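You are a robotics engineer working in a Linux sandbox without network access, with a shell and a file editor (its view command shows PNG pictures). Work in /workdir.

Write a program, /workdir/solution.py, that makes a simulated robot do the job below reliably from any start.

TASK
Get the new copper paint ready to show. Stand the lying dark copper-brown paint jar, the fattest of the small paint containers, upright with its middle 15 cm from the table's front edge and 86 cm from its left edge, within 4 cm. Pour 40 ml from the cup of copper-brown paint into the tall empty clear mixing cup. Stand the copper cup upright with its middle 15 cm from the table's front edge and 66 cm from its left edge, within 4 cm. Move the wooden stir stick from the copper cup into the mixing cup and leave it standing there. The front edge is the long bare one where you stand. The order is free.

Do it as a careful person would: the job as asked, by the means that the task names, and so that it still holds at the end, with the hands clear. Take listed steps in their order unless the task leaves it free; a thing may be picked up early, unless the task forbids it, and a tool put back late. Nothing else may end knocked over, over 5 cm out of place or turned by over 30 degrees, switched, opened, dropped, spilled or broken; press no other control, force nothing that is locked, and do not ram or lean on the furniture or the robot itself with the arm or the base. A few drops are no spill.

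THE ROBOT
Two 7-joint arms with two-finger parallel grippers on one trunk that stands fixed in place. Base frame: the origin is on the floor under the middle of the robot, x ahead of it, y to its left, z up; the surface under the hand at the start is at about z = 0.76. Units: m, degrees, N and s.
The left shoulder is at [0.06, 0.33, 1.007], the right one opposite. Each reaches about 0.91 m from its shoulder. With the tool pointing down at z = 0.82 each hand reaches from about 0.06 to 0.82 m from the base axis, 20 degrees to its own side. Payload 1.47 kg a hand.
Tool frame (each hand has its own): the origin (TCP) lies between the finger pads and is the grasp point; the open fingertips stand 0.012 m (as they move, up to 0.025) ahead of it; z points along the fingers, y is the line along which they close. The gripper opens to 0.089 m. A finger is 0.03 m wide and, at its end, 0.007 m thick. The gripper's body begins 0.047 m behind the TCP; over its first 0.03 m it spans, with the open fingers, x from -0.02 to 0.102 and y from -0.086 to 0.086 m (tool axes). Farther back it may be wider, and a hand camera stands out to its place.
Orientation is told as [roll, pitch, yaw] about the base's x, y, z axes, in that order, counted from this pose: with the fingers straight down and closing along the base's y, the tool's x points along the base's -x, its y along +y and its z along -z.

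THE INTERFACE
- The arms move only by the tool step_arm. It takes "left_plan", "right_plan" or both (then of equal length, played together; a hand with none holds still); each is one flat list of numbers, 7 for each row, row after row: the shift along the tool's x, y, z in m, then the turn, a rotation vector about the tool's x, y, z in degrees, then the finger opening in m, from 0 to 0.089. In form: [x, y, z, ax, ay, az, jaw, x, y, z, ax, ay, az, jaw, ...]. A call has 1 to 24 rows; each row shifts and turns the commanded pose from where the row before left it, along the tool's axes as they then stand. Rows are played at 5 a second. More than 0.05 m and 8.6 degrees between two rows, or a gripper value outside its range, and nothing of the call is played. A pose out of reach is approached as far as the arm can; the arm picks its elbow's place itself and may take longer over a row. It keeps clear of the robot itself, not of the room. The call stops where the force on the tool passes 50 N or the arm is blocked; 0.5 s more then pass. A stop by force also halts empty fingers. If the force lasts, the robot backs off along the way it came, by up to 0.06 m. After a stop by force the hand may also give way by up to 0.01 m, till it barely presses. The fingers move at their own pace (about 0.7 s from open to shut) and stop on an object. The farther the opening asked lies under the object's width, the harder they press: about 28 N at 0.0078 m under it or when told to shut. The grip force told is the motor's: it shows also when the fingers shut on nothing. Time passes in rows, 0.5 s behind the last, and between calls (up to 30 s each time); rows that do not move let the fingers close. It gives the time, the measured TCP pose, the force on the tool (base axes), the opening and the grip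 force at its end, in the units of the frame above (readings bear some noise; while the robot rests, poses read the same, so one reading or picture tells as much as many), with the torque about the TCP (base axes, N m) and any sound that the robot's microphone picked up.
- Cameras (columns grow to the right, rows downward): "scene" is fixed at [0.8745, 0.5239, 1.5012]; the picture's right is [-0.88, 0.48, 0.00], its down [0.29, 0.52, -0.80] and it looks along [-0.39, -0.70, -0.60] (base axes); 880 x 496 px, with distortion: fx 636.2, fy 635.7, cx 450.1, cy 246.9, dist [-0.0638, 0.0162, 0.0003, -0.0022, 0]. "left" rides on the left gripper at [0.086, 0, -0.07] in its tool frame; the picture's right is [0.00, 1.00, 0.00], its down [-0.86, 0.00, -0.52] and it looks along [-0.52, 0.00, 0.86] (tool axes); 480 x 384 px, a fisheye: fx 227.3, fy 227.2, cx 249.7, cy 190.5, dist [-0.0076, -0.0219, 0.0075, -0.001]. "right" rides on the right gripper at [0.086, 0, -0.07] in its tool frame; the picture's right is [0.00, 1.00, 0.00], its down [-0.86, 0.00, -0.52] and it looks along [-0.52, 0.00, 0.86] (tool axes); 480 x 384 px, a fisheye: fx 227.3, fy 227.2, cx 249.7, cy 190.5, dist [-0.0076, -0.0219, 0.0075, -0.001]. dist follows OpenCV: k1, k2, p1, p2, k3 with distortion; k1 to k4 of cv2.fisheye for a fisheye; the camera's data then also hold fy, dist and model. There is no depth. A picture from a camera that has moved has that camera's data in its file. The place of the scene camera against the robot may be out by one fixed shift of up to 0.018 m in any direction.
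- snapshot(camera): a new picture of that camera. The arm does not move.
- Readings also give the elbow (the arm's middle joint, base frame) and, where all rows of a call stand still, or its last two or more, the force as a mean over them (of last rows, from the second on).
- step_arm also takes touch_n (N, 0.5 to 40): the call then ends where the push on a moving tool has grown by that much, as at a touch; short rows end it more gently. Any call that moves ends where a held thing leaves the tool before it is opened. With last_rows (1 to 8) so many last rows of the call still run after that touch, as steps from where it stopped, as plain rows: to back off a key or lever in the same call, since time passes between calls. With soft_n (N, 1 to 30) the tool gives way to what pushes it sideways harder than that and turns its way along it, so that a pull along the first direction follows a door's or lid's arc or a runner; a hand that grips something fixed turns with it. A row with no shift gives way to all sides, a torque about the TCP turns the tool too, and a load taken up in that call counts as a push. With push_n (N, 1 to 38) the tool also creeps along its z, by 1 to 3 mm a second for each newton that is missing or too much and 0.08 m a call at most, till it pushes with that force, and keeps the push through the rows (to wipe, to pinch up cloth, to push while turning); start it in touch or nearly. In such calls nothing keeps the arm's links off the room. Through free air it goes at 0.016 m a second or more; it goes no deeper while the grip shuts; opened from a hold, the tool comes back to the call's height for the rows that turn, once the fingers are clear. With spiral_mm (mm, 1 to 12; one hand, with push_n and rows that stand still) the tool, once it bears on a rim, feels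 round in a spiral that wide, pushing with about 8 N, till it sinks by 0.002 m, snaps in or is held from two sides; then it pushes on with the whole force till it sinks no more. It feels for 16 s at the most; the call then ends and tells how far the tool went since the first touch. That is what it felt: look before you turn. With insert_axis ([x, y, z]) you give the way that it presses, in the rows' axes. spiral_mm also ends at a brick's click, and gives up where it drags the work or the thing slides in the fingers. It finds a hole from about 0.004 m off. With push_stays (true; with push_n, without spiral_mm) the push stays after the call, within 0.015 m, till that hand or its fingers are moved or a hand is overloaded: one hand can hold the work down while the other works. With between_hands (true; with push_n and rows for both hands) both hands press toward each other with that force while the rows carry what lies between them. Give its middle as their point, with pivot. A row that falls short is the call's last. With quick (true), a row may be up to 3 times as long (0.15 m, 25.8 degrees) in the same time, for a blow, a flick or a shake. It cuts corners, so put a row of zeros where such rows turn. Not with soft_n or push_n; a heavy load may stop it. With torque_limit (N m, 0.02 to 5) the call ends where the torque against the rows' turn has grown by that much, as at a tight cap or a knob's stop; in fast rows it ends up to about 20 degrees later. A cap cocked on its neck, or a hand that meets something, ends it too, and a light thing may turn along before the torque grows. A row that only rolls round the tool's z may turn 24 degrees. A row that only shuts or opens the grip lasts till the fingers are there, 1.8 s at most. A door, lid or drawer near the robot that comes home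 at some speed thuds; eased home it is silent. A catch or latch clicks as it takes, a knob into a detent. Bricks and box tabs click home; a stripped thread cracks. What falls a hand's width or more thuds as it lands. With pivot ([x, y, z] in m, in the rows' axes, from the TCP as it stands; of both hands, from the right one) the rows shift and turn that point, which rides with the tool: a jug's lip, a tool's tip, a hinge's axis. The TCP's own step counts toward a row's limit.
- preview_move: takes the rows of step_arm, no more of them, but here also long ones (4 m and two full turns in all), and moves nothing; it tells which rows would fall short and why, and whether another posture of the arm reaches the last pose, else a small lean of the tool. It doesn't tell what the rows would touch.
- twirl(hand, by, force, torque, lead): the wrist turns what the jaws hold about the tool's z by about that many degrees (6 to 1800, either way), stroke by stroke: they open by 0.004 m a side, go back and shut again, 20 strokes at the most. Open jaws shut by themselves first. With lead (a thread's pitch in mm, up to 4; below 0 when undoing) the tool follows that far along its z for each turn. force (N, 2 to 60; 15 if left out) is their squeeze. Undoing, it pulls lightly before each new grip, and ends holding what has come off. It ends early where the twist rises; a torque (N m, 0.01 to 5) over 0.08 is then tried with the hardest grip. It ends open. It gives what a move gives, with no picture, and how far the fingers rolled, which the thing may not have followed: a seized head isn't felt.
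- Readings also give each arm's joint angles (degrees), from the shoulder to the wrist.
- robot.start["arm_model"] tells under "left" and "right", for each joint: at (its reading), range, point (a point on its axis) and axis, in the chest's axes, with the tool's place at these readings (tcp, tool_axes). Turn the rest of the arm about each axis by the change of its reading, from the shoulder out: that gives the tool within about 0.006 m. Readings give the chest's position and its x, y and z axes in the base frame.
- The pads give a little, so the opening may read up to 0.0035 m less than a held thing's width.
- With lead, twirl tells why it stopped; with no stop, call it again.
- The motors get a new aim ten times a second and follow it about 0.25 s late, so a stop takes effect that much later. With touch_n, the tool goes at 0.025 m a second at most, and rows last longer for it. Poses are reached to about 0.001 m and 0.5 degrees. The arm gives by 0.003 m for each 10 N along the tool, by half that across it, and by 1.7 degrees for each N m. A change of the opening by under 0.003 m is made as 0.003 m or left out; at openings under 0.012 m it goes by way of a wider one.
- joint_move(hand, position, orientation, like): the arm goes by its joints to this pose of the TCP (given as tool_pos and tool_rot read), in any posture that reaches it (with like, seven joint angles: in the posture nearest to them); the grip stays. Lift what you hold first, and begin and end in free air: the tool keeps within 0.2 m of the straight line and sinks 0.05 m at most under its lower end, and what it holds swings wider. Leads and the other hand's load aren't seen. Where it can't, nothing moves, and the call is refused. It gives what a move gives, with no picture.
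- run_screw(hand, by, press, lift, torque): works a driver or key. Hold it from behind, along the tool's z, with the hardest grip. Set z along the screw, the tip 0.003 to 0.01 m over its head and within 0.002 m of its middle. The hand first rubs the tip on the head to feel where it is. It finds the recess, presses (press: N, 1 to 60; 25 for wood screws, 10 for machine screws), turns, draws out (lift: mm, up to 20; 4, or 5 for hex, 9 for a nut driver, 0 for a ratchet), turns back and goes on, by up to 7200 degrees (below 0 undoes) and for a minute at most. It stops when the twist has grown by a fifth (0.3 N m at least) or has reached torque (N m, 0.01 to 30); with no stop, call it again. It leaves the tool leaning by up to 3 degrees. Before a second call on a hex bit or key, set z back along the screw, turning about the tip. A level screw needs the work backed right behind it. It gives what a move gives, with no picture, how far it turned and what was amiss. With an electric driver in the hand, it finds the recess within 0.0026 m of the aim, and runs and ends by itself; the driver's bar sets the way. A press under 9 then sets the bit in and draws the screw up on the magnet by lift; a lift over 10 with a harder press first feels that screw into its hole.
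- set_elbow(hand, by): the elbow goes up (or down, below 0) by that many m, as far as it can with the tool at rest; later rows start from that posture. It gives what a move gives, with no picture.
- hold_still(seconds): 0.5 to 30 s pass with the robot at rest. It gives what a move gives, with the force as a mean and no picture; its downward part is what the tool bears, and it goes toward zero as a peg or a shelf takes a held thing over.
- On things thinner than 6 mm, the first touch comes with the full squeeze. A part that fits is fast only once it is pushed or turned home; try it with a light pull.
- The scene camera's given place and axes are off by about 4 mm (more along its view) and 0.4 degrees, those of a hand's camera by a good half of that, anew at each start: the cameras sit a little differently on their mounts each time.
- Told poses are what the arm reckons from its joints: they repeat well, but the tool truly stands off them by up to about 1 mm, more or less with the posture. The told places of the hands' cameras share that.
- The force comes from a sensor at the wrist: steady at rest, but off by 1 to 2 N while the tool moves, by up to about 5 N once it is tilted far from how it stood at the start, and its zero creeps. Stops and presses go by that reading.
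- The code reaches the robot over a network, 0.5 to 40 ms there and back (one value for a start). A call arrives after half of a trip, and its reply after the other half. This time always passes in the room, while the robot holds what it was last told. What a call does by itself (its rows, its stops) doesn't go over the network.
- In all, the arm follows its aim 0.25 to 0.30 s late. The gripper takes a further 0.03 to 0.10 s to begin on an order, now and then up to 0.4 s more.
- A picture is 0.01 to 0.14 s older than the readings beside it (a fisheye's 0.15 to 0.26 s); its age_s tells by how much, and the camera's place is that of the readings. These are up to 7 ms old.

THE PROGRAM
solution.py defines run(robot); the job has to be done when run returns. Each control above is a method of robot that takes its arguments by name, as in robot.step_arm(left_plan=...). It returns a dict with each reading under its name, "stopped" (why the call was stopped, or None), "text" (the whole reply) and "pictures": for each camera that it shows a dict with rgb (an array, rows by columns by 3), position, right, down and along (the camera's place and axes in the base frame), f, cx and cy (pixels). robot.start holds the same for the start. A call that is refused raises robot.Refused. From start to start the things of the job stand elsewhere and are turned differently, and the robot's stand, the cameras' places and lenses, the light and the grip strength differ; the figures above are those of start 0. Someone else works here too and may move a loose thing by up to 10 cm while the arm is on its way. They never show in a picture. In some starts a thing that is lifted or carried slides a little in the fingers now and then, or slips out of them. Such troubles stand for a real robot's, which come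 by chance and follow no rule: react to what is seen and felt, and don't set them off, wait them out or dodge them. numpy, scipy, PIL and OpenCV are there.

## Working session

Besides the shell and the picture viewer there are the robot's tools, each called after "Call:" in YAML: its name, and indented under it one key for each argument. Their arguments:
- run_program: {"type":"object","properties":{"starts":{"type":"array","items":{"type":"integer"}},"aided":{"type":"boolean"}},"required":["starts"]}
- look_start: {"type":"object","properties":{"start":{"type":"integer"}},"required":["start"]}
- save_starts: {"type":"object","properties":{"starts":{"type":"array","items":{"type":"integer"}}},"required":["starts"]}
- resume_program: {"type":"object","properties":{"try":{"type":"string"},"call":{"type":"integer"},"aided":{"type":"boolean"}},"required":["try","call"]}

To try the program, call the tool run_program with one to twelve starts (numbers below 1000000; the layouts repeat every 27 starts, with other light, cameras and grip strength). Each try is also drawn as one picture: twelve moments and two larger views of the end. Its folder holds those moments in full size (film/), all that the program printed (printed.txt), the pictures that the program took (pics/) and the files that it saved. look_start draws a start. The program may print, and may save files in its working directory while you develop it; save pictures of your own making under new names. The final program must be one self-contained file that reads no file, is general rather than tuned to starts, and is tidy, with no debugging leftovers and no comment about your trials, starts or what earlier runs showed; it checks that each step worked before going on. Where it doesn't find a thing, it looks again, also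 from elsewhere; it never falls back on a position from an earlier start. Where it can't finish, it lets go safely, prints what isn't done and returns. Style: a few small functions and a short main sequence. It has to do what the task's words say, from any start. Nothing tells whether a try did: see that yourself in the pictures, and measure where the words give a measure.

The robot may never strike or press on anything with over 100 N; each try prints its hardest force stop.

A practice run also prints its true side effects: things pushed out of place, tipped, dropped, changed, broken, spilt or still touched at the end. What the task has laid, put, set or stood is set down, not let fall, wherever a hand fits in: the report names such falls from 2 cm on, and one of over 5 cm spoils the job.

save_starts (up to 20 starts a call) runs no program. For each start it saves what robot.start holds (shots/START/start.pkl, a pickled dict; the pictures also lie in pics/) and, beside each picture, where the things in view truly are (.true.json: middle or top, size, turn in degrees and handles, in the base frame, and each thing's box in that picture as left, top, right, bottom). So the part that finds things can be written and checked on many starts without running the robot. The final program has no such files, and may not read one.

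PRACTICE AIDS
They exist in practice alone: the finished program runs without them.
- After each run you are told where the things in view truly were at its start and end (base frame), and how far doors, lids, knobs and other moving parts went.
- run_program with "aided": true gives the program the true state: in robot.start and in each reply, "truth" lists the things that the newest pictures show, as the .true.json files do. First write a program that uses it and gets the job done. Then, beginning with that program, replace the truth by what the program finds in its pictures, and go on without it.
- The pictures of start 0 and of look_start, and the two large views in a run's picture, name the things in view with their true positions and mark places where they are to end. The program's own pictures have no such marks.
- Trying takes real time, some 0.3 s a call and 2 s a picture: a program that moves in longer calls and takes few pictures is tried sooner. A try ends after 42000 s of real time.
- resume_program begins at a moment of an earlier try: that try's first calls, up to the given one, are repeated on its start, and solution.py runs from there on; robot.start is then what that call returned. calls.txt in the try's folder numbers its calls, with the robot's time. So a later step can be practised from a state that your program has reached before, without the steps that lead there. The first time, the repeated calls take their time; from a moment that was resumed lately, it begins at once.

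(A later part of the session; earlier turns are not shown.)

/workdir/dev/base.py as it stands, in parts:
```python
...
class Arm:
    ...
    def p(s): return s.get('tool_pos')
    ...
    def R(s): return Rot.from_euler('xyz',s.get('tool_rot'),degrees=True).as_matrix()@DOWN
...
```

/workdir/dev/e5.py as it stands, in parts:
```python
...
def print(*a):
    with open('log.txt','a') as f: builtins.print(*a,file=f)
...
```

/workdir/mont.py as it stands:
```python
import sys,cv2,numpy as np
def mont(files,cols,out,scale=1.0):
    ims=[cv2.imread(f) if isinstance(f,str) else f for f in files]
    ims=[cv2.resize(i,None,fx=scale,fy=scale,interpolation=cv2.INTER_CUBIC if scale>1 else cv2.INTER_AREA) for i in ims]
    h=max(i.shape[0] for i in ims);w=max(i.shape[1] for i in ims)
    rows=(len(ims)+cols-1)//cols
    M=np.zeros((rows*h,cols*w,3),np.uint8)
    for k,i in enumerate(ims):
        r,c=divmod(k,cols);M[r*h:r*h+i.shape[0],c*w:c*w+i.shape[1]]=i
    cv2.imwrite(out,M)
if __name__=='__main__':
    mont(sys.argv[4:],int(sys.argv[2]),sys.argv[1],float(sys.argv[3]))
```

View /workdir/v/a.png

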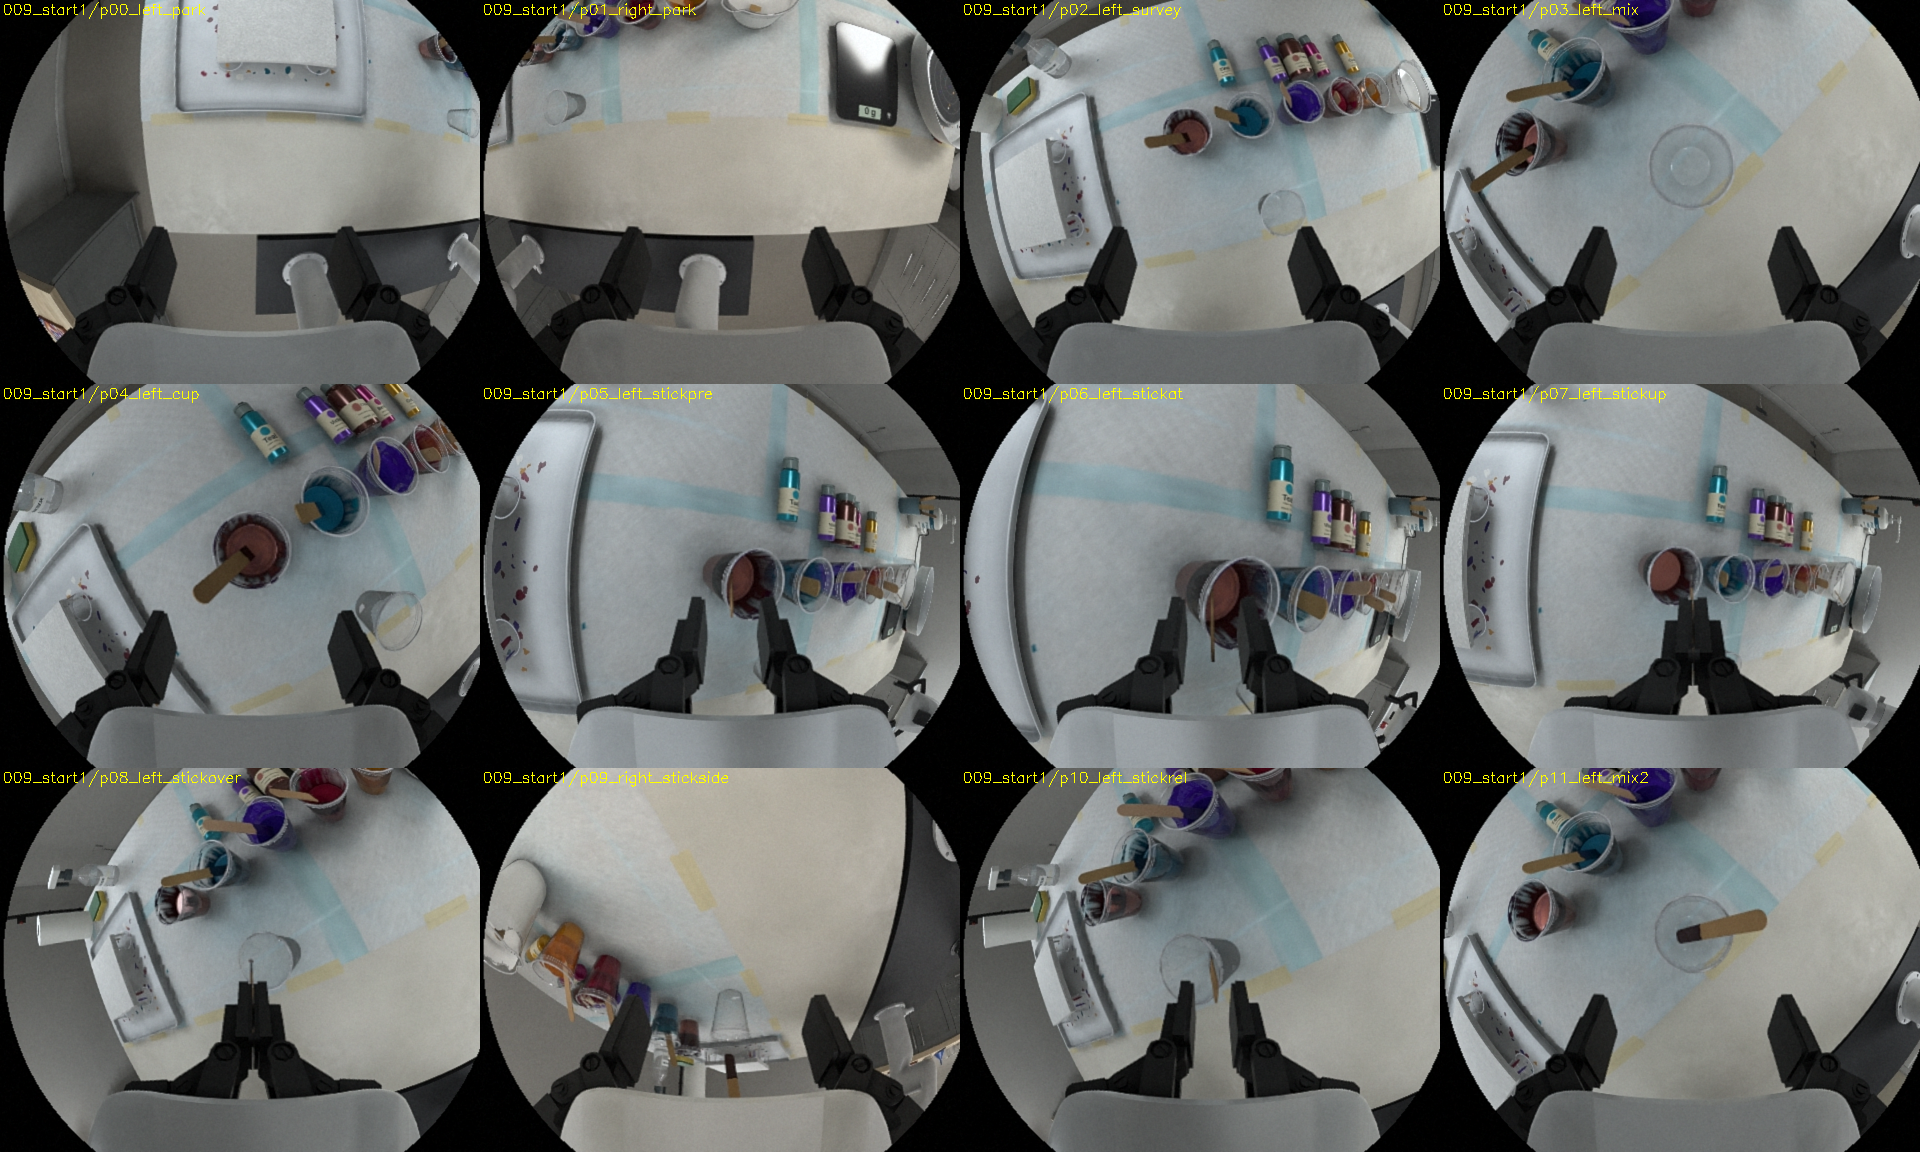

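View /workdir/v/b.png

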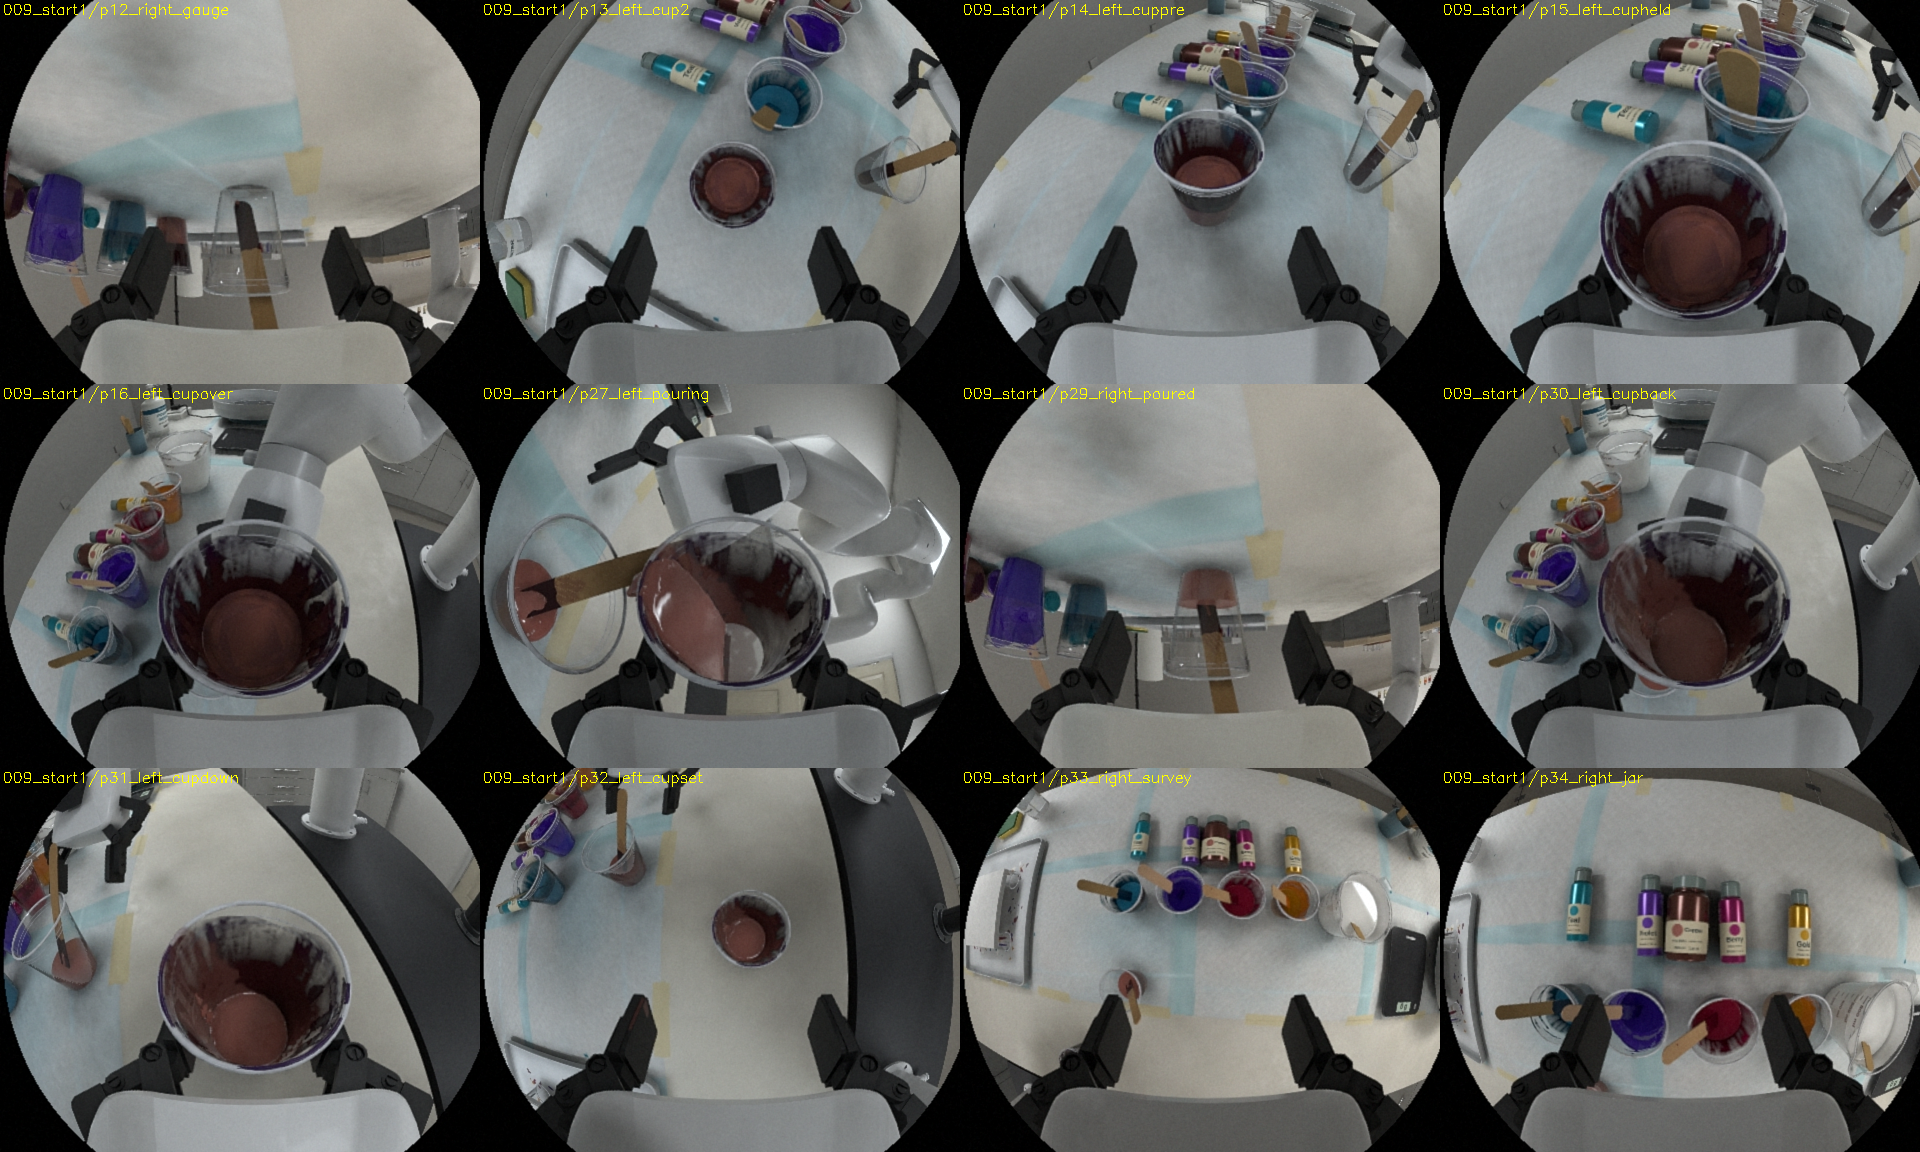

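```bash
cd /workdir; cat > dev/v1.py <<'EOF'
import numpy as np, cv2, pickle, glob
from scipy.spatial.transform import Rotation
UP = np.array([0, 0, 1.0])
TABLE, RIM_Z, RIM_R = 0.76, 0.85, 0.0355
CAMERA = np.array([0.086, 0, -0.07])
CAMAX = np.array([[0,1,0],[-0.8572,0,-0.515],[-0.515,0,0.8572]])
def heading(deg):
    a = np.radians(deg)
    return np.stack([np.cos(a), np.sin(a), 0 * a], -1)
def search(score, start, spans, count=7, rounds=4):
    best, spans = np.array(start, float), np.array(spans, float)
    counts = np.broadcast_to(count, spans.shape)
    grid = np.stack(np.meshgrid(*[np.linspace(-1, 1, n) for n in counts]), -1).reshape(-1, len(spans))
    for _ in range(rounds):
        tried = best + grid * spans
        values = score(tried)
        best, spans = tried[values.argmax()], spans * 3 / counts
    return best, values.max()
class Picture:
    def __init__(self, data, shift=0):
        self.data, self.eye = data, data['position'] + shift
        self.axes = np.column_stack([data['right'], data['down'], data['along']])
        rgb = data['rgb'].astype(np.float32)
        upper = rgb[20:200, 100:380].reshape(-1, 3)
        white = np.median(upper[upper[:, 1] >= np.median(upper[:, 1])], 0)
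        r, g, b = np.moveaxis(np.log(rgb / white + 0.03), -1, 0)
        self.light, self.red, self.blue = g, r - g, b - g
    def pixels(self, points):
        x, y, z = np.moveaxis((points - self.eye) @ self.axes, -1, 0)
        d, off = self.data, np.hypot(x, y) + 1e-9
        angle = np.arctan2(off, z)
        scale = angle * np.polyval([*d['dist'][::-1], 1], angle ** 2) / off
        return d['cx'] + d['f'] * x * scale, d['cy'] + d['fy'] * y * scale
    def at(self, image, points):
        u, v = self.pixels(points)
        from scipy.ndimage import map_coordinates
        return map_coordinates(image.astype(np.float32), [v, u], order=1)
def plane(centre, half, z, step=0.001):
    t = np.arange(-half, half + step / 2, step)
    x, y = np.meshgrid(centre[0] + t, centre[1] + t, indexing='ij')
    return np.stack([x, y, np.full_like(x, z)], -1)
def load(f): return pickle.load(open(f,'rb'))
def truth(p,n):
    for t in p['truth'] or []:
        if t['name']==n: return t
def toolR(d): return np.column_stack([d['right'], d['down'], d['along']])@CAMAX
RUNS=['runs/008_start0']+sorted(glob.glob('runs/009_*'))
def get(run,tag): 
    f=glob.glob(f'{run}/p??_{tag}.pkl'); return load(sorted(f)[-1]) if f else None
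EOF
cat > t.py <<'EOF'
import sys; sys.path.insert(0,'dev')
from v1 import *
from mont import mont
from scipy.signal import fftconvolve
def rings(pic,centre,half,eps=0.004,sig=1.0,w=2.5):
    P=plane(centre,half,RIM_Z)
    L=cv2.GaussianBlur(pic.at(pic.light,P),(0,0),sig)
    gx,gy=np.gradient(L); g=gx+1j*gy
    c=g*g/(abs(g)**2+eps**2)
    k=plane([0,0],0.042,0); z=(k[...,0]+1j*k[...,1])*1000+1e-9
    ring=np.exp(-0.5*((abs(z)-35.3)/w)**2); ring/=ring.sum()
    return P,fftconvolve(c,ring*(np.conj(z)/abs(z))**2,'same').real,L
from scipy.ndimage import maximum_filter
for tag,n in [('left_survey','empty mixing cup'),('left_mix','empty mixing cup'),('left_stickover','empty mixing cup'),('left_mix2','empty mixing cup'),('left_survey','copper paint cup'),('left_cup','copper paint cup'),('left_stickpre','copper paint cup'),('left_cup2','copper paint cup'),('left_cuppre','copper paint cup'),('left_cupset','copper paint cup')]:
    print(tag,n); ims=[]
    for run in RUNS:
        d=get(run,tag); t=truth(d,n)
        if not t: print(' no truth'); continue
        c=np.array(t['centre']); pic=Picture(d); P,S,L=rings(pic,c,0.15)
        dist=np.linalg.norm(P[...,:2]-c[:2],axis=-1)
        i=np.unravel_index(np.where(dist<0.012,S,-1).argmax(),S.shape)
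        far=dist>0.015
        for o in d['truth']:
            if 'paint cup' in o['name'] and o is not t or (o['name']=='empty mixing cup' and o is not t): far&=np.linalg.norm(P[...,:2]-o['centre'][:2],axis=-1)>0.03
        j=np.unravel_index(np.where(far&(maximum_filter(S,15)==S),S,-1).argmax(),S.shape)
        print('  ',run[-8:],((P[i]-c)[:2]*1e3).round(0),S[i].round(2),'other',((P[j]-c)[:2]*1e3).round(0),S[j].round(2),end=';')
    print()
EOF
python t.py
```

```text
left_survey empty mixing cup
   8_start0 [2. 6.] 0.56 other [123. -36.] 0.3;   9_start1 [2. 2.] 0.55 other [-63. -15.] 0.22;   _start10 [0. 2.] 0.55 other [120. -44.] 0.35;   9_start2 [2. 2.] 0.56 other [111.  72.] 0.43;   _start22 [ 5. -1.] 0.55 other [-127.  -90.] 0.25;   _start25 [0. 4.] 0.58 other [106. -47.] 0.33;   9_start3 [0. 2.] 0.57 other [-72.  -5.] 0.25;   9_start4 [5. 0.] 0.55 other [137. -72.] 0.31;   9_start5 [2. 2.] 0.53 other [-123.   15.] 0.27;   9_start6 [ 4. -1.] 0.55 other [-119.  -43.] 0.28;   9_start7 [0. 2.] 0.58 other [125. -84.] 0.31;   9_start8 [2. 4.] 0.58 other [-86. -20.] 0.25;   9_start9 [-2. -2.] 0.45 other [-131.  -34.] 0.27;
left_mix empty mixing cup
   8_start0 [ 1. -1.] 0.72 other [ 100. -128.] 0.28;   9_start1 [ 0. -1.] 0.71 other [107.  61.] 0.4;   _start10 [ 1. -1.] 0.73 other [87. 74.] 0.33;   9_start2 [1. 0.] 0.7 other [95. 70.] 0.33;   _start22 [ 4. -1.] 0.67 other [140. -15.] 0.39;   _start25 [2. 4.] 0.71 other [92. 89.] 0.36;   9_start3 [2. 1.] 0.71 other [113.  77.] 0.38;   9_start4 [ 1. -3.] 0.74 other [108. -94.] 0.31;   9_start5 [ 2. -1.] 0.71 other [100. -16.] 0.27;   9_start6 [1. 1.] 0.69 other [ 94. -20.] 0.32;   9_start7 [1. 3.] 0.73 other [106. -93.] 0.34;   9_start8 [1. 2.] 0.69 other [112.  54.] 0.36;   9_start9 [-2. -5.] 0.68 other [87. -6.] 0.29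;
left_stickover empty mixing cup
   8_start0 [-6. -9.] 0.21 other [102.  80.] 0.35;   9_start1 [ 3. -1.] 0.37 other [-128.   48.] 0.29;   _start10 [ 2. -2.] 0.39 other [ 95. -28.] 0.31;   9_start2 [ 3. -1.] 0.46 other [89. 57.] 0.33;   _start22 [ 2. -1.] 0.41 other [139. -49.] 0.32;   _start25 [1. 2.] 0.39 other [106. -10.] 0.31;   9_start3 [ 1. -4.] 0.42 other [110. -31.] 0.34;   9_start4 [ 2. -3.] 0.45 other [111.  47.] 0.35;   9_start5 [ 4. -2.] 0.35 other [98. 59.] 0.31;   9_start6 [ 0. -1.] 0.48 other [101.  41.] 0.35;   9_start7 [ 1. -3.] 0.48 other [110.  43.] 0.35;   9_start8 [1. 1.] 0.46 other [116. -45.] 0.35;   9_start9 [ 2. -3.] 0.33 other [ 105. -111.] 0.27;
left_mix2 empty mixing cup
   8_start0 [1. 3.] 0.56 other [102.  90.] 0.37;   9_start1 [-1. -2.] 0.53 other [110.  61.] 0.31;   _start10 [0. 2.] 0.58 other [107.  91.] 0.31;   9_start2 [1. 1.] 0.47 other [98. 73.] 0.45;   _start22 [3. 0.] 0.48 other [140. -13.] 0.38;   _start25 [1. 5.] 0.57 other [92. 91.] 0.4;   9_start3 [2. 4.] 0.45 other [113.  78.] 0.33;   9_start4 [2. 0.] 0.46 other [81. 59.] 0.32;   9_start5 [1. 1.] 0.54 other [94. 83.] 0.31;   9_start6 [1. 0.] 0.52 other [92. 48.] 0.33;   9_start7 [0. 2.] 0.49 other [95. 40.] 0.34;   9_start8 [0. 3.] 0.55 other [112.  56.] 0.35;   9_start9 [-2.  0.] 0.49 other [90. 69.] 0.35;
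left_survey copper paint cup
   8_start0 [2. 6.] 0.65 other [-18.  -2.] 0.36;   9_start1 [0. 2.] 0.64 other [-19.  -5.] 0.37;   _start10 [1. 4.] 0.66 other [-15.   5.] 0.4;   9_start2 [3. 5.] 0.65 other [ -6. -32.] 0.43;   _start22 [6. 3.] 0.57 other [ 81. -84.] 0.34;   _start25 [1. 4.] 0.66 other [-18.  -1.] 0.43;   9_start3 [3. 4.] 0.64 other [ 79. -91.] 0.36;   9_start4 [4. 0.] 0.69 other [-18.  -7.] 0.43;   9_start5 [3. 4.] 0.74 other [-17.   0.] 0.41;   9_start6 [4. 2.] 0.67 other [-16.  -4.] 0.37;   9_start7 [0. 3.] 0.63 other [-24. -12.] 0.39;   9_start8 [-1.  5.] 0.68 other [-21.  -3.] 0.4;   9_start9 [2. 1.] 0.59 other [-18.  -7.] 0.35;
left_cup copper paint cup
   8_start0 [1. 4.] 0.58 other [ 91. -76.] 0.32;   9_start1 [-1.  1.] 0.61 other [ 90. -78.] 0.34;   _start10 [1. 4.] 0.6 other [ 91. -79.] 0.36;   9_start2 [2. 4.] 0.64 other [ 92. -77.] 0.33;   _start22 [5. 2.] 0.59 other [103. -61.] 0.36;   _start25 [-2.  5.] 0.64 other [ 91. -78.] 0.38;   9_start3 [1. 3.] 0.58 other [ 99. -60.] 0.33;   9_start4 [ 4. -1.] 0.63 other [ 94. -65.] 0.37;   9_start5 [2. 3.] 0.63 other [102. -60.] 0.31;   9_start6 [2. 4.] 0.64 other [ 95. -63.] 0.32;   9_start7 [2. 1.] 0.6 other [101. -62.] 0.3;   9_start8 [-1.  6.] 0.63 other [ 90. -74.] 0.36;   9_start9 [0. 0.] 0.57 other [ 94. -64.] 0.34;
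left_stickpre copper paint cup
   8_start0 [0. 5.] 0.53 other [  85. -109.] 0.46;   9_start1 [2. 1.] 0.56 other [  92. -108.] 0.5;   _start10 [0. 4.] 0.51 other [  91. -104.] 0.5;   9_start2 [1. 2.] 0.58 other [  92. -108.] 0.47;   _start22 [4. 4.] 0.53 other [103. -27.] 0.51;   _start25 [-1.  5.] 0.57 other [  88. -103.] 0.49;   9_start3 [1. 4.] 0.54 other [102. -33.] 0.43;   9_start4 [ 3. -3.] 0.56 other [  93. -110.] 0.47;   9_start5 [2. 4.] 0.56 other [ 108. -107.] 0.45;   9_start6 [3. 3.] 0.58 other [  92. -106.] 0.5;   9_start7 [ 0. -1.] 0.55 other [  91. -110.] 0.49;   9_start8 [-1.  6.] 0.53 other [ 103. -101.] 0.52;   9_start9 [ 2. -3.] 0.54 other [ 109. -108.] 0.4;
left_cup2 copper paint cup
   8_start0 [2. 6.] 0.7 other [ 93. -73.] 0.38;   9_start1 [-2.  1.] 0.68 other [ 89. -74.] 0.39;   _start10 [1. 3.] 0.68 other [ 92. -75.] 0.35;   9_start2 [1. 4.] 0.71 other [ 88. -79.] 0.34;   _start22 [3. 2.] 0.65 other [ 92. -76.] 0.42;   _start25 [1. 4.] 0.7 other [ 90. -73.] 0.36;   9_start3 [ 0. -1.] 0.61 other [ 91. -83.] 0.32;   9_start4 [0. 0.] 0.71 other [ 89. -78.] 0.41;   9_start5 [0. 2.] 0.71 other [ 93. -74.] 0.36;   9_start6 [2. 2.] 0.7 other [ 91. -77.] 0.39;   9_start7 [1. 4.] 0.68 other [ 92. -75.] 0.38;   9_start8 [2. 6.] 0.74 other [ 90. -71.] 0.43;   9_start9 [-3.  2.] 0.68 other [ 88. -78.] 0.33;
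left_cuppre copper paint cup
   8_start0 [1. 3.] 0.67 other [  73. -103.] 0.43;   9_start1 [1. 2.] 0.66 other [ 58. -81.] 0.34;   _start10 [3. 2.] 0.66 other [ 66. -86.] 0.35;   9_start2 [2. 1.] 0.62 other [ 65. -88.] 0.41;   _start22 [ 4. -1.] 0.49 other [-65.  65.] 0.41;   _start25 [3. 5.] 0.64 other [ 57. 105.] 0.34;   9_start3 [2. 0.] 0.5 other [ 60. -86.] 0.33;   9_start4 [1. 0.] 0.65 other [ 57. -82.] 0.38;   9_start5 [0. 1.] 0.63 other [ 63. -85.] 0.4;   9_start6 [4. 0.] 0.66 other [ 61. -83.] 0.4;   9_start7 [3. 1.] 0.57 other [ 63. -83.] 0.41;   9_start8 [1. 4.] 0.69 other [ 59. -79.] 0.39;   9_start9 [-3.  0.] 0.58 other [ 59. -81.] 0.34;
left_cupset copper paint cup
   8_start0 [4. 3.] 0.71 other [-63. -37.] 0.26;   9_start1 [1. 4.] 0.69 other [130. -64.] 0.3;   _start10 [3. 1.] 0.76 other [150. -73.] 0.29;   9_start2 [3. 1.] 0.74 other [-63.  34.] 0.27;   _start22 [ 4. -1.] 0.69 other [109. -65.] 0.43;   _start25 [5. 5.] 0.72 other [-60. -15.] 0.23;   9_start3 [2. 2.] 0.73 other [138. -71.] 0.28;   9_start4 [0. 0.] 0.72 other [143. -58.] 0.33;   9_start5 [1. 2.] 0.72 other [-63. -30.] 0.22;   9_start6 [3. 1.] 0.72 other [150. -47.] 0.3;   9_start7 [3. 2.] 0.7 other [147. -48.] 0.34;   9_start8 [4. 3.] 0.75 other [129. -60.] 0.34;   9_start9 [-2.  2.] 0.74 other [-150.   97.] 0.19;
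```

```bash
cd /workdir; cat >> dev/v1.py <<'EOF'
from scipy.signal import fftconvolve
from scipy.ndimage import maximum_filter
def rings(pic,centre,half,eps=0.004,sig=1.0,w=2.5,z0=RIM_Z,r0=35.3):
    P=plane(centre,half,z0)
    L=cv2.GaussianBlur(pic.at(pic.light,P),(0,0),sig)
    gx,gy=np.gradient(L); g=gx+1j*gy
    c=g*g/(abs(g)**2+eps**2)
    k=plane([0,0],0.042,0); z=(k[...,0]+1j*k[...,1])*1000+1e-9
    ring=np.exp(-0.5*((abs(z)-r0)/w)**2); ring/=ring.sum()
    return P,fftconvolve(c,ring*(np.conj(z)/abs(z))**2,'same').real,L
EOF
cat > t.py <<'EOF'
import sys; sys.path.insert(0,'dev')
from v1 import *
from mont import mont
ims=[]
for run in RUNS[:3]:
  for tag in ['left_mix','right_survey']:
    d=get(run,tag); pic=Picture(d); R=toolR(d); p=d['position']-R@CAMERA
    im=cv2.resize(d['rgb'][...,::-1],None,fx=6,fy=6,interpolation=cv2.INTER_CUBIC); im=(255*(im/255.)**0.6).astype(np.uint8)
    for s in (-1,1):
        for q in [(0.015,0.0445,0.012),(-0.015,0.0445,0.012),(0.015,0.0515,0.012),(-0.015,0.0445,-0.01),(-0.015,0.0445,-0.025),(0.015,0.0445,-0.025),(0.015,0.0515,-0.004),(0,0.0445,0.012)]:
            u,v=pic.pixels(p+R@(np.array(q)*[1,s,1])); cv2.circle(im,(int((u+.5)*6),int((v+.5)*6)),2,(0,0,255),-1)
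    ims.append(np.hstack([im[6*215:6*305,6*130:6*185],im[6*215:6*305,6*315:6*370]]))
mont(ims,3,'v/a.png')
EOF
python t.py
```

```text
(no output)
```

View /workdir/v/a.png

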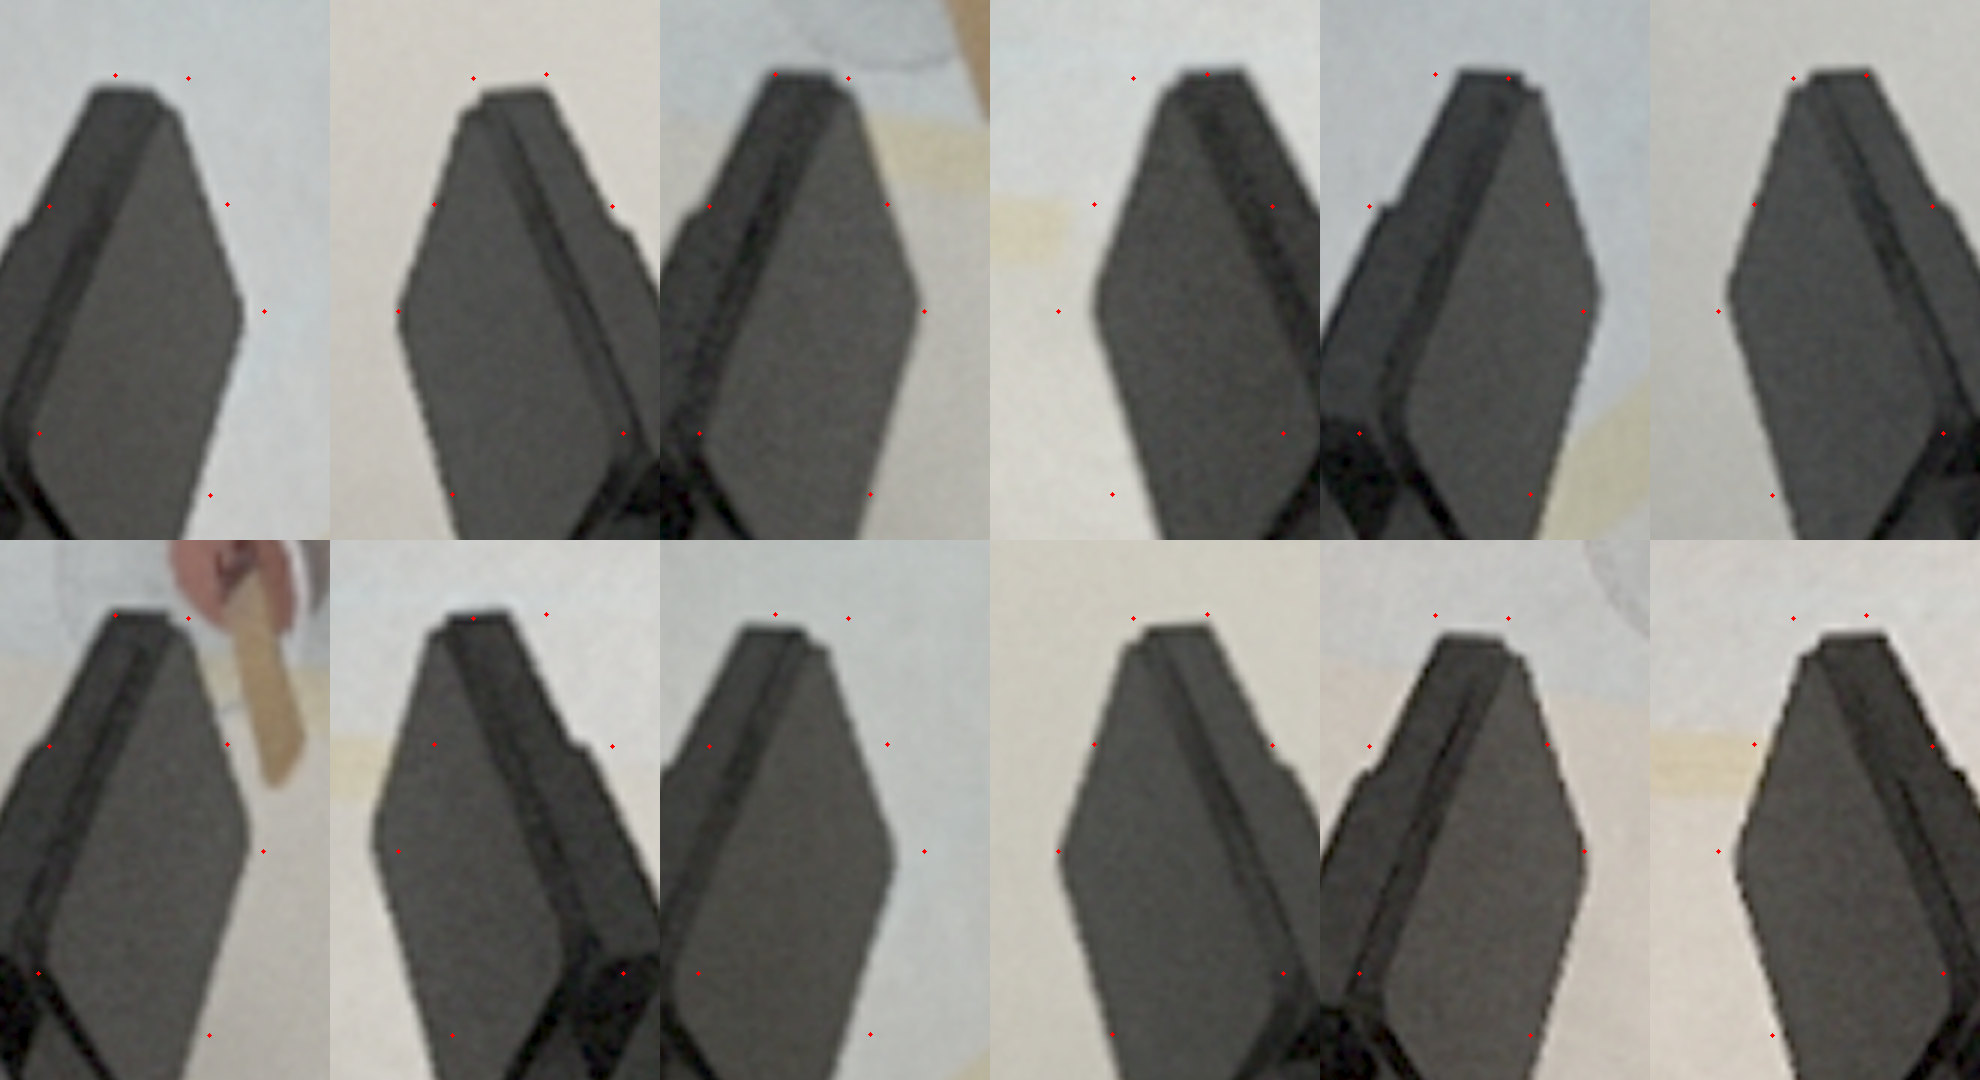

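```bash
cd /workdir; cat > t.py <<'EOF'
import sys; sys.path.insert(0,'dev')
from v1 import *
from scipy.optimize import minimize
def outline(m):
    yi,zt,xf,yo,xt=m
    segs=[((xf,yi,-0.022),(xf,yi,0.009)),((-0.012,yi,zt),(0.011,yi,zt)),((xt,0.0475,zt),(xt,0.051,zt)),((xt,yo,0.009),(xt,yo,-0.003))]
    P=np.vstack([np.linspace(a,b,8) for a,b in segs]); return np.vstack([P,P*[1,-1,1]])
def prep(d):
    pic=Picture(d); E=np.hypot(*np.gradient(cv2.GaussianBlur(np.minimum(np.exp(pic.light),0.7),(0,0),1.0)))
    R=toolR(d); return pic,E,R,d['position']-R@CAMERA
def fit(pp,m):
    pic,E,R,p=pp; O=outline(m)
    return search(lambda s: pic.at(E,p+(O-s[:,None])@R.T).mean(1),[0,0,0],[0.007]*3,13,4)
if __name__=='__main__':
    D=[prep(get(r,t)) for r in RUNS for t in('left_mix','right_survey')]
    for s in range(40):
        st=pickle.load(open(f'shots/{s}/start.pkl','rb'))
        D+=[prep(st['pictures'][c]) for c in('left','right')]
    m=np.array([0.0455,0.0117,-0.015,0.052,0.015])
    for it in range(4):
        F=[fit(d,m) for d in D]; S=np.array([f[0] for f in F]); print(m.round(4),S.mean(0).round(4),S.std(0).round(4),np.mean([f[1] for f in F]))
        S0=S-S.mean(0)
        def cost(v):
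            O=outline(v/1e3); return -np.mean([pic.at(E,p+(O-s)@R.T).mean() for (pic,E,R,p),s in zip(D,S0)])
        m=minimize(cost,m*1e3,method='Powell',options=dict(xtol=1e-2,direc=np.eye(5)*0.1),bounds=[(v*1e3-1.5,v*1e3+1.5) for v in m]).x/1e3
    for r in RUNS:
        print(r,[(fit(prep(get(r,t)),m)[0]*1e3).round(1) for t in('left_park','left_survey','left_mix','left_cup','right_park','right_survey')])
EOF
python t.py; cp t.py dev/fing.py
```

```text
[ 0.0455  0.0117 -0.015   0.052   0.015 ] [ 0.0003  0.0003 -0.0008] [0.0019 0.0014 0.0025] 0.12080094
[ 0.0449  0.012  -0.0145  0.0522  0.015 ] [-0.0001  0.0003  0.0001] [0.0019 0.0014 0.0025] 0.12896454
[ 0.0449  0.012  -0.0144  0.0522  0.0149] [-0.      0.0003  0.0001] [0.0019 0.0014 0.0025] 0.12907287
[ 0.0449  0.012  -0.0144  0.0522  0.0149] [-0.      0.0003  0.    ] [0.0019 0.0014 0.0025] 0.12907352
runs/008_start0 [array([0.6, 1.1, 0.5]), array([0.4, 1. , 0.9]), array([0.4, 1. , 1. ]), array([0.3, 1. , 1.1]), array([-2.3, -1.5,  1.7]), array([-2.1, -1.5,  2.1])]
runs/009_start1 [array([ 2. , -1.4, -3.5]), array([ 2. , -1.4, -3.4]), array([ 2. , -1.4, -3.3]), array([ 1.9, -1.4, -3.2]), array([ 2.7,  2.2, -4.2]), array([ 2.8,  2.1, -3.9])]
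runs/009_start10 [array([-0.6,  1.6,  1.4]), array([-0.7,  1.5,  2.1]), array([-0.7,  1.4,  2.1]), array([-0.8,  1.4,  2.2]), array([ 1.4, -1.1,  0.6]), array([ 1.5, -1.1,  0.6])]
runs/009_start2 [array([-0.4,  1.3,  1.7]), array([-0.6,  1.2,  2. ]), array([-0.6,  1.3,  2.1]), array([-0.8,  1.3,  2.3]), array([ 0.9, -0.5,  1. ]), array([ 1.1, -0.6,  1.3])]
runs/009_start22 [array([-3.5,  1.7,  2. ]), array([-3.8,  1.6,  2.6]), array([-3.7,  1.6,  2.4]), array([-3.8,  1.6,  2.6]), array([ 1.7, -1.5, -0.7]), array([ 1.7, -1.6, -0.6])]
runs/009_start25 [array([ 3.9,  2.5, -2.5]), array([ 3.7,  2.5, -1.9]), array([ 3.8,  2.5, -1.9]), array([ 3.7,  2.5, -1.9]), array([-1.2,  1.8, -0.6]), array([-1.2,  1.6, -0.7])]
runs/009_start3 [array([-1.6,  1. ,  3.9]), array([-1.9,  0.8,  4.5]), array([-1.9,  0.8,  4.6]), array([-2. ,  0.9,  4.8]), array([-5.3, -0.2,  5.2]), array([-5.3, -0.2,  5.3])]
runs/009_start4 [array([-0.5, -1.3, -1.5]), array([-0.7, -1.3, -1.1]), array([-0.6, -1.3, -1.2]), array([-0.8, -1.3, -1.1]), array([ 0.8,  1.3, -3.6]), array([ 1.1,  1.1, -3.7])]
runs/009_start5 [array([-0.8,  0.5,  0.5]), array([-1.4,  0.3,  1.5]), array([-1.2,  0.2,  1.3]), array([-1.5,  0.3,  1.6]), array([ 0.3,  0.2, -0.8]), array([ 0.4,  0.2, -0.8])]
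runs/009_start6 [array([ 0.1,  1.2, -2.2]), array([ 0. ,  1.2, -1.8]), array([ 0. ,  1.2, -1.8]), array([-0.2,  1.2, -1.6]), array([-0.4,  2.1, -1.6]), array([-0.3,  2. , -1.5])]
runs/009_start7 [array([-0.8,  0.7,  3.6]), array([-1.2,  0.6,  4.2]), array([-1.1,  0.5,  4.1]), array([-1.2,  0.5,  4.2]), array([ 2.8,  0.6, -5.4]), array([ 2.9,  0.5, -4.8])]
runs/009_start8 [array([ 3.2,  2.2, -2.8]), array([ 3.3,  2.3, -2.6]), array([ 3.3,  2.3, -2.4]), array([ 3. ,  2.3, -2.2]), array([-0.9,  0.6, -0.8]), array([-0.9,  0.5, -0.8])]
runs/009_start9 [array([ 2.4, -1. , -0.6]), array([-1.2, -2.9,  3.6]), array([-1.1, -2.9,  3.4]), array([-1.2, -2.8,  3.6]), array([-0.3, -0.9, -0.8]), array([-0.3, -1. , -0.6])]
```

```bash
cd /workdir; cat > t.py <<'EOF'
import sys; sys.path.insert(0,'dev')
from v1 import *
from fing import *
A=[]
for s in range(40):
    st=pickle.load(open(f'shots/{s}/start.pkl','rb'))
    for c in('left','right'):
        R=Rotation.from_euler('xyz',st[c+'_tool_rot'],degrees=True).as_matrix()@np.diag([-1,1,-1]); d=st['pictures'][c]
        A.append(np.r_[R.T@(d['position']-st[c+'_tool_pos']),R.T@d['along'],R.T@d['right'],d['f'],d['cx'],d['cy'],d['dist']])
print(np.mean(A,0).round(4),np.std(A,0).round(4))
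m=[0.0449,0.012,-0.0144,0.0522,0.015]
SH={(r,c):fit(prep(get(r,c+'_survey')),m)[0] for r in RUNS for c in('left','right')}
pickle.dump(SH,open('dev/SH.pkl','wb'))
for tag,n in [('left_survey','empty mixing cup'),('left_mix','empty mixing cup'),('left_stickover','empty mixing cup'),('left_mix2','empty mixing cup'),('left_survey','copper paint cup'),('left_cup','copper paint cup'),('left_stickpre','copper paint cup'),('left_cup2','copper paint cup'),('left_cuppre','copper paint cup'),('left_cupset','copper paint cup'),('left_cup2','teal paint cup'),('right_survey','teal paint cup'),('right_survey','berry paint cup')]:
  for k in (0,1):
    E=[]
    for run in RUNS[1:]:
        d=get(run,tag); t=truth(d,n)
        if not t: continue
        c=np.array(t['centre']); pic=Picture(d,k*toolR(d)@SH[run,tag.split('_')[0]]); P,S,L=rings(pic,c,0.06)
        dist=np.linalg.norm(P[...,:2]-c[:2],axis=-1)
        i=np.unravel_index(np.where(dist<0.012,S,-1).argmax(),S.shape)
        E.append(np.r_[(P[i]-c)[:2]*1e3,S[i]])
    print(tag,n,k,np.mean(E,0).round(1),np.std(E,0).round(1),np.min(E,0)[2].round(2))
EOF
python t.py
```

```text
[ 8.560e-02  0.000e+00 -7.090e-02 -5.170e-01  2.000e-04  8.560e-01
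 -0.000e+00  1.000e+00 -3.000e-04  2.273e+02  2.497e+02  1.905e+02
 -7.600e-03 -2.190e-02  7.500e-03 -1.000e-03] [0.0003 0.0003 0.0003 0.0008 0.0008 0.0005 0.0011 0.     0.0008 0.
 0.     0.     0.     0.     0.     0.    ]
left_survey empty mixing cup 0 [1.7 1.3 0.6] [2.1 1.8 0. ] 0.45
left_survey empty mixing cup 1 [1.8 1.1 0.6] [1.1 1.5 0. ] 0.46
left_mix empty mixing cup 0 [ 1.2 -0.1  0.7] [1.3 2.4 0. ] 0.67
left_mix empty mixing cup 1 [ 0.7 -0.5  0.7] [0.7 1.4 0. ] 0.68
left_stickover empty mixing cup 0 [ 1.8 -1.5  0.4] [1.1 1.7 0. ] 0.33
left_stickover empty mixing cup 1 [ 2.  -2.   0.4] [1.4 1.2 0. ] 0.34
left_mix2 empty mixing cup 0 [0.7 1.3 0.5] [1.3 1.9 0. ] 0.45
left_mix2 empty mixing cup 1 [0.4 0.6 0.5] [0.9 1.2 0. ] 0.45
left_survey copper paint cup 0 [2.2 3.1 0.7] [2.  1.5 0. ] 0.57
left_survey copper paint cup 1 [1.9 2.4 0.7] [1.1 1.3 0. ] 0.6
left_cup copper paint cup 0 [1.3 2.7 0.6] [2. 2. 0.] 0.57
left_cup copper paint cup 1 [1.1 2.1 0.6] [1.  0.9 0. ] 0.59
left_stickpre copper paint cup 0 [1.3 2.2 0.5] [1.5 2.9 0. ] 0.51
left_stickpre copper paint cup 1 [1.6 1.8 0.6] [0.5 1.6 0. ] 0.51
left_cup2 copper paint cup 0 [0.5 2.4 0.7] [1.6 1.8 0. ] 0.61
left_cup2 copper paint cup 1 [0.4 2.1 0.7] [0.5 1.4 0. ] 0.66
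left_cuppre copper paint cup 0 [1.8 1.3 0.6] [1.9 1.7 0.1] 0.49
left_cuppre copper paint cup 1 [1.4 0.9 0.6] [1.2 0.9 0. ] 0.59
left_cupset copper paint cup 0 [2.3 1.8 0.7] [1.9 1.6 0. ] 0.69
left_cupset copper paint cup 1 [1.8 1.6 0.7] [0.6 0.9 0. ] 0.7
left_cup2 teal paint cup 0 [0.7 0.4 0.6] [1.6 3.1 0. ] 0.57
left_cup2 teal paint cup 1 [0.5 0.1 0.6] [0.6 1.7 0. ] 0.6
right_survey teal paint cup 0 [0.8 1.4 0.5] [2.2 1.6 0. ] 0.47
right_survey teal paint cup 1 [0.9 1.5 0.5] [0.9 1.2 0. ] 0.44
right_survey berry paint cup 0 [1.4 2.4 0.6] [1.8 1.5 0. ] 0.61
right_survey berry paint cup 1 [1.5 2.  0.6] [1.  1.4 0. ] 0.61
```

```bash
cd /workdir; sed -i "s/return d\['cx'\] + d\['f'\] \* x \* scale, d\['cy'\] + d\['fy'\] \* y \* scale/return d['cx'] - 0.5 + d['f'] * x * scale, d['cy'] - 0.5 + d['fy'] * y * scale/; s/CAMERA = np.array(\[0.086, 0, -0.07\])/CAMERA = np.array([0.0856, 0, -0.0709])/; s/CAMAX = .*/CAMAX = np.array([[0,1,0],[-0.856,0,-0.517],[-0.517,0,0.856]])/" dev/v1.py; sed -i 's/^    for r in RUNS:$/    for r in []:/' dev/fing.py; python dev/fing.py; cat > t.py <<'EOF'
import sys; sys.path.insert(0,'dev')
from v1 import *
from mont import mont
ims=[]
for run in ['runs/009_start1','runs/009_start4','runs/009_start7']:
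    fs=sorted(glob.glob(run+'/p??_right_t??.pkl'))
    for f in [fs[0],fs[-4],fs[-2],fs[-1]]:
        d=load(f); ims.append(cv2.resize(d['rgb'][170:260,195:305,::-1],None,fx=4.4,fy=4.4,interpolation=cv2.INTER_CUBIC))
mont(ims,4,'v/a.png')
EOF
python t.py
```

```text
[ 0.0455  0.0117 -0.015   0.052   0.015 ] [ 0.0011 -0.      0.0005] [0.0019 0.0014 0.0025] 0.121100985
[ 0.0447  0.0104 -0.0147  0.052   0.0145] [-0.     -0.      0.0001] [0.0019 0.0014 0.0025] 0.12889539
[ 0.0447  0.0103 -0.0147  0.052   0.0145] [ 0. -0. -0.] [0.0019 0.0014 0.0025] 0.12890756
[ 0.0447  0.0103 -0.0147  0.052   0.0145] [ 0. -0. -0.] [0.0019 0.0014 0.0025] 0.12891136
```

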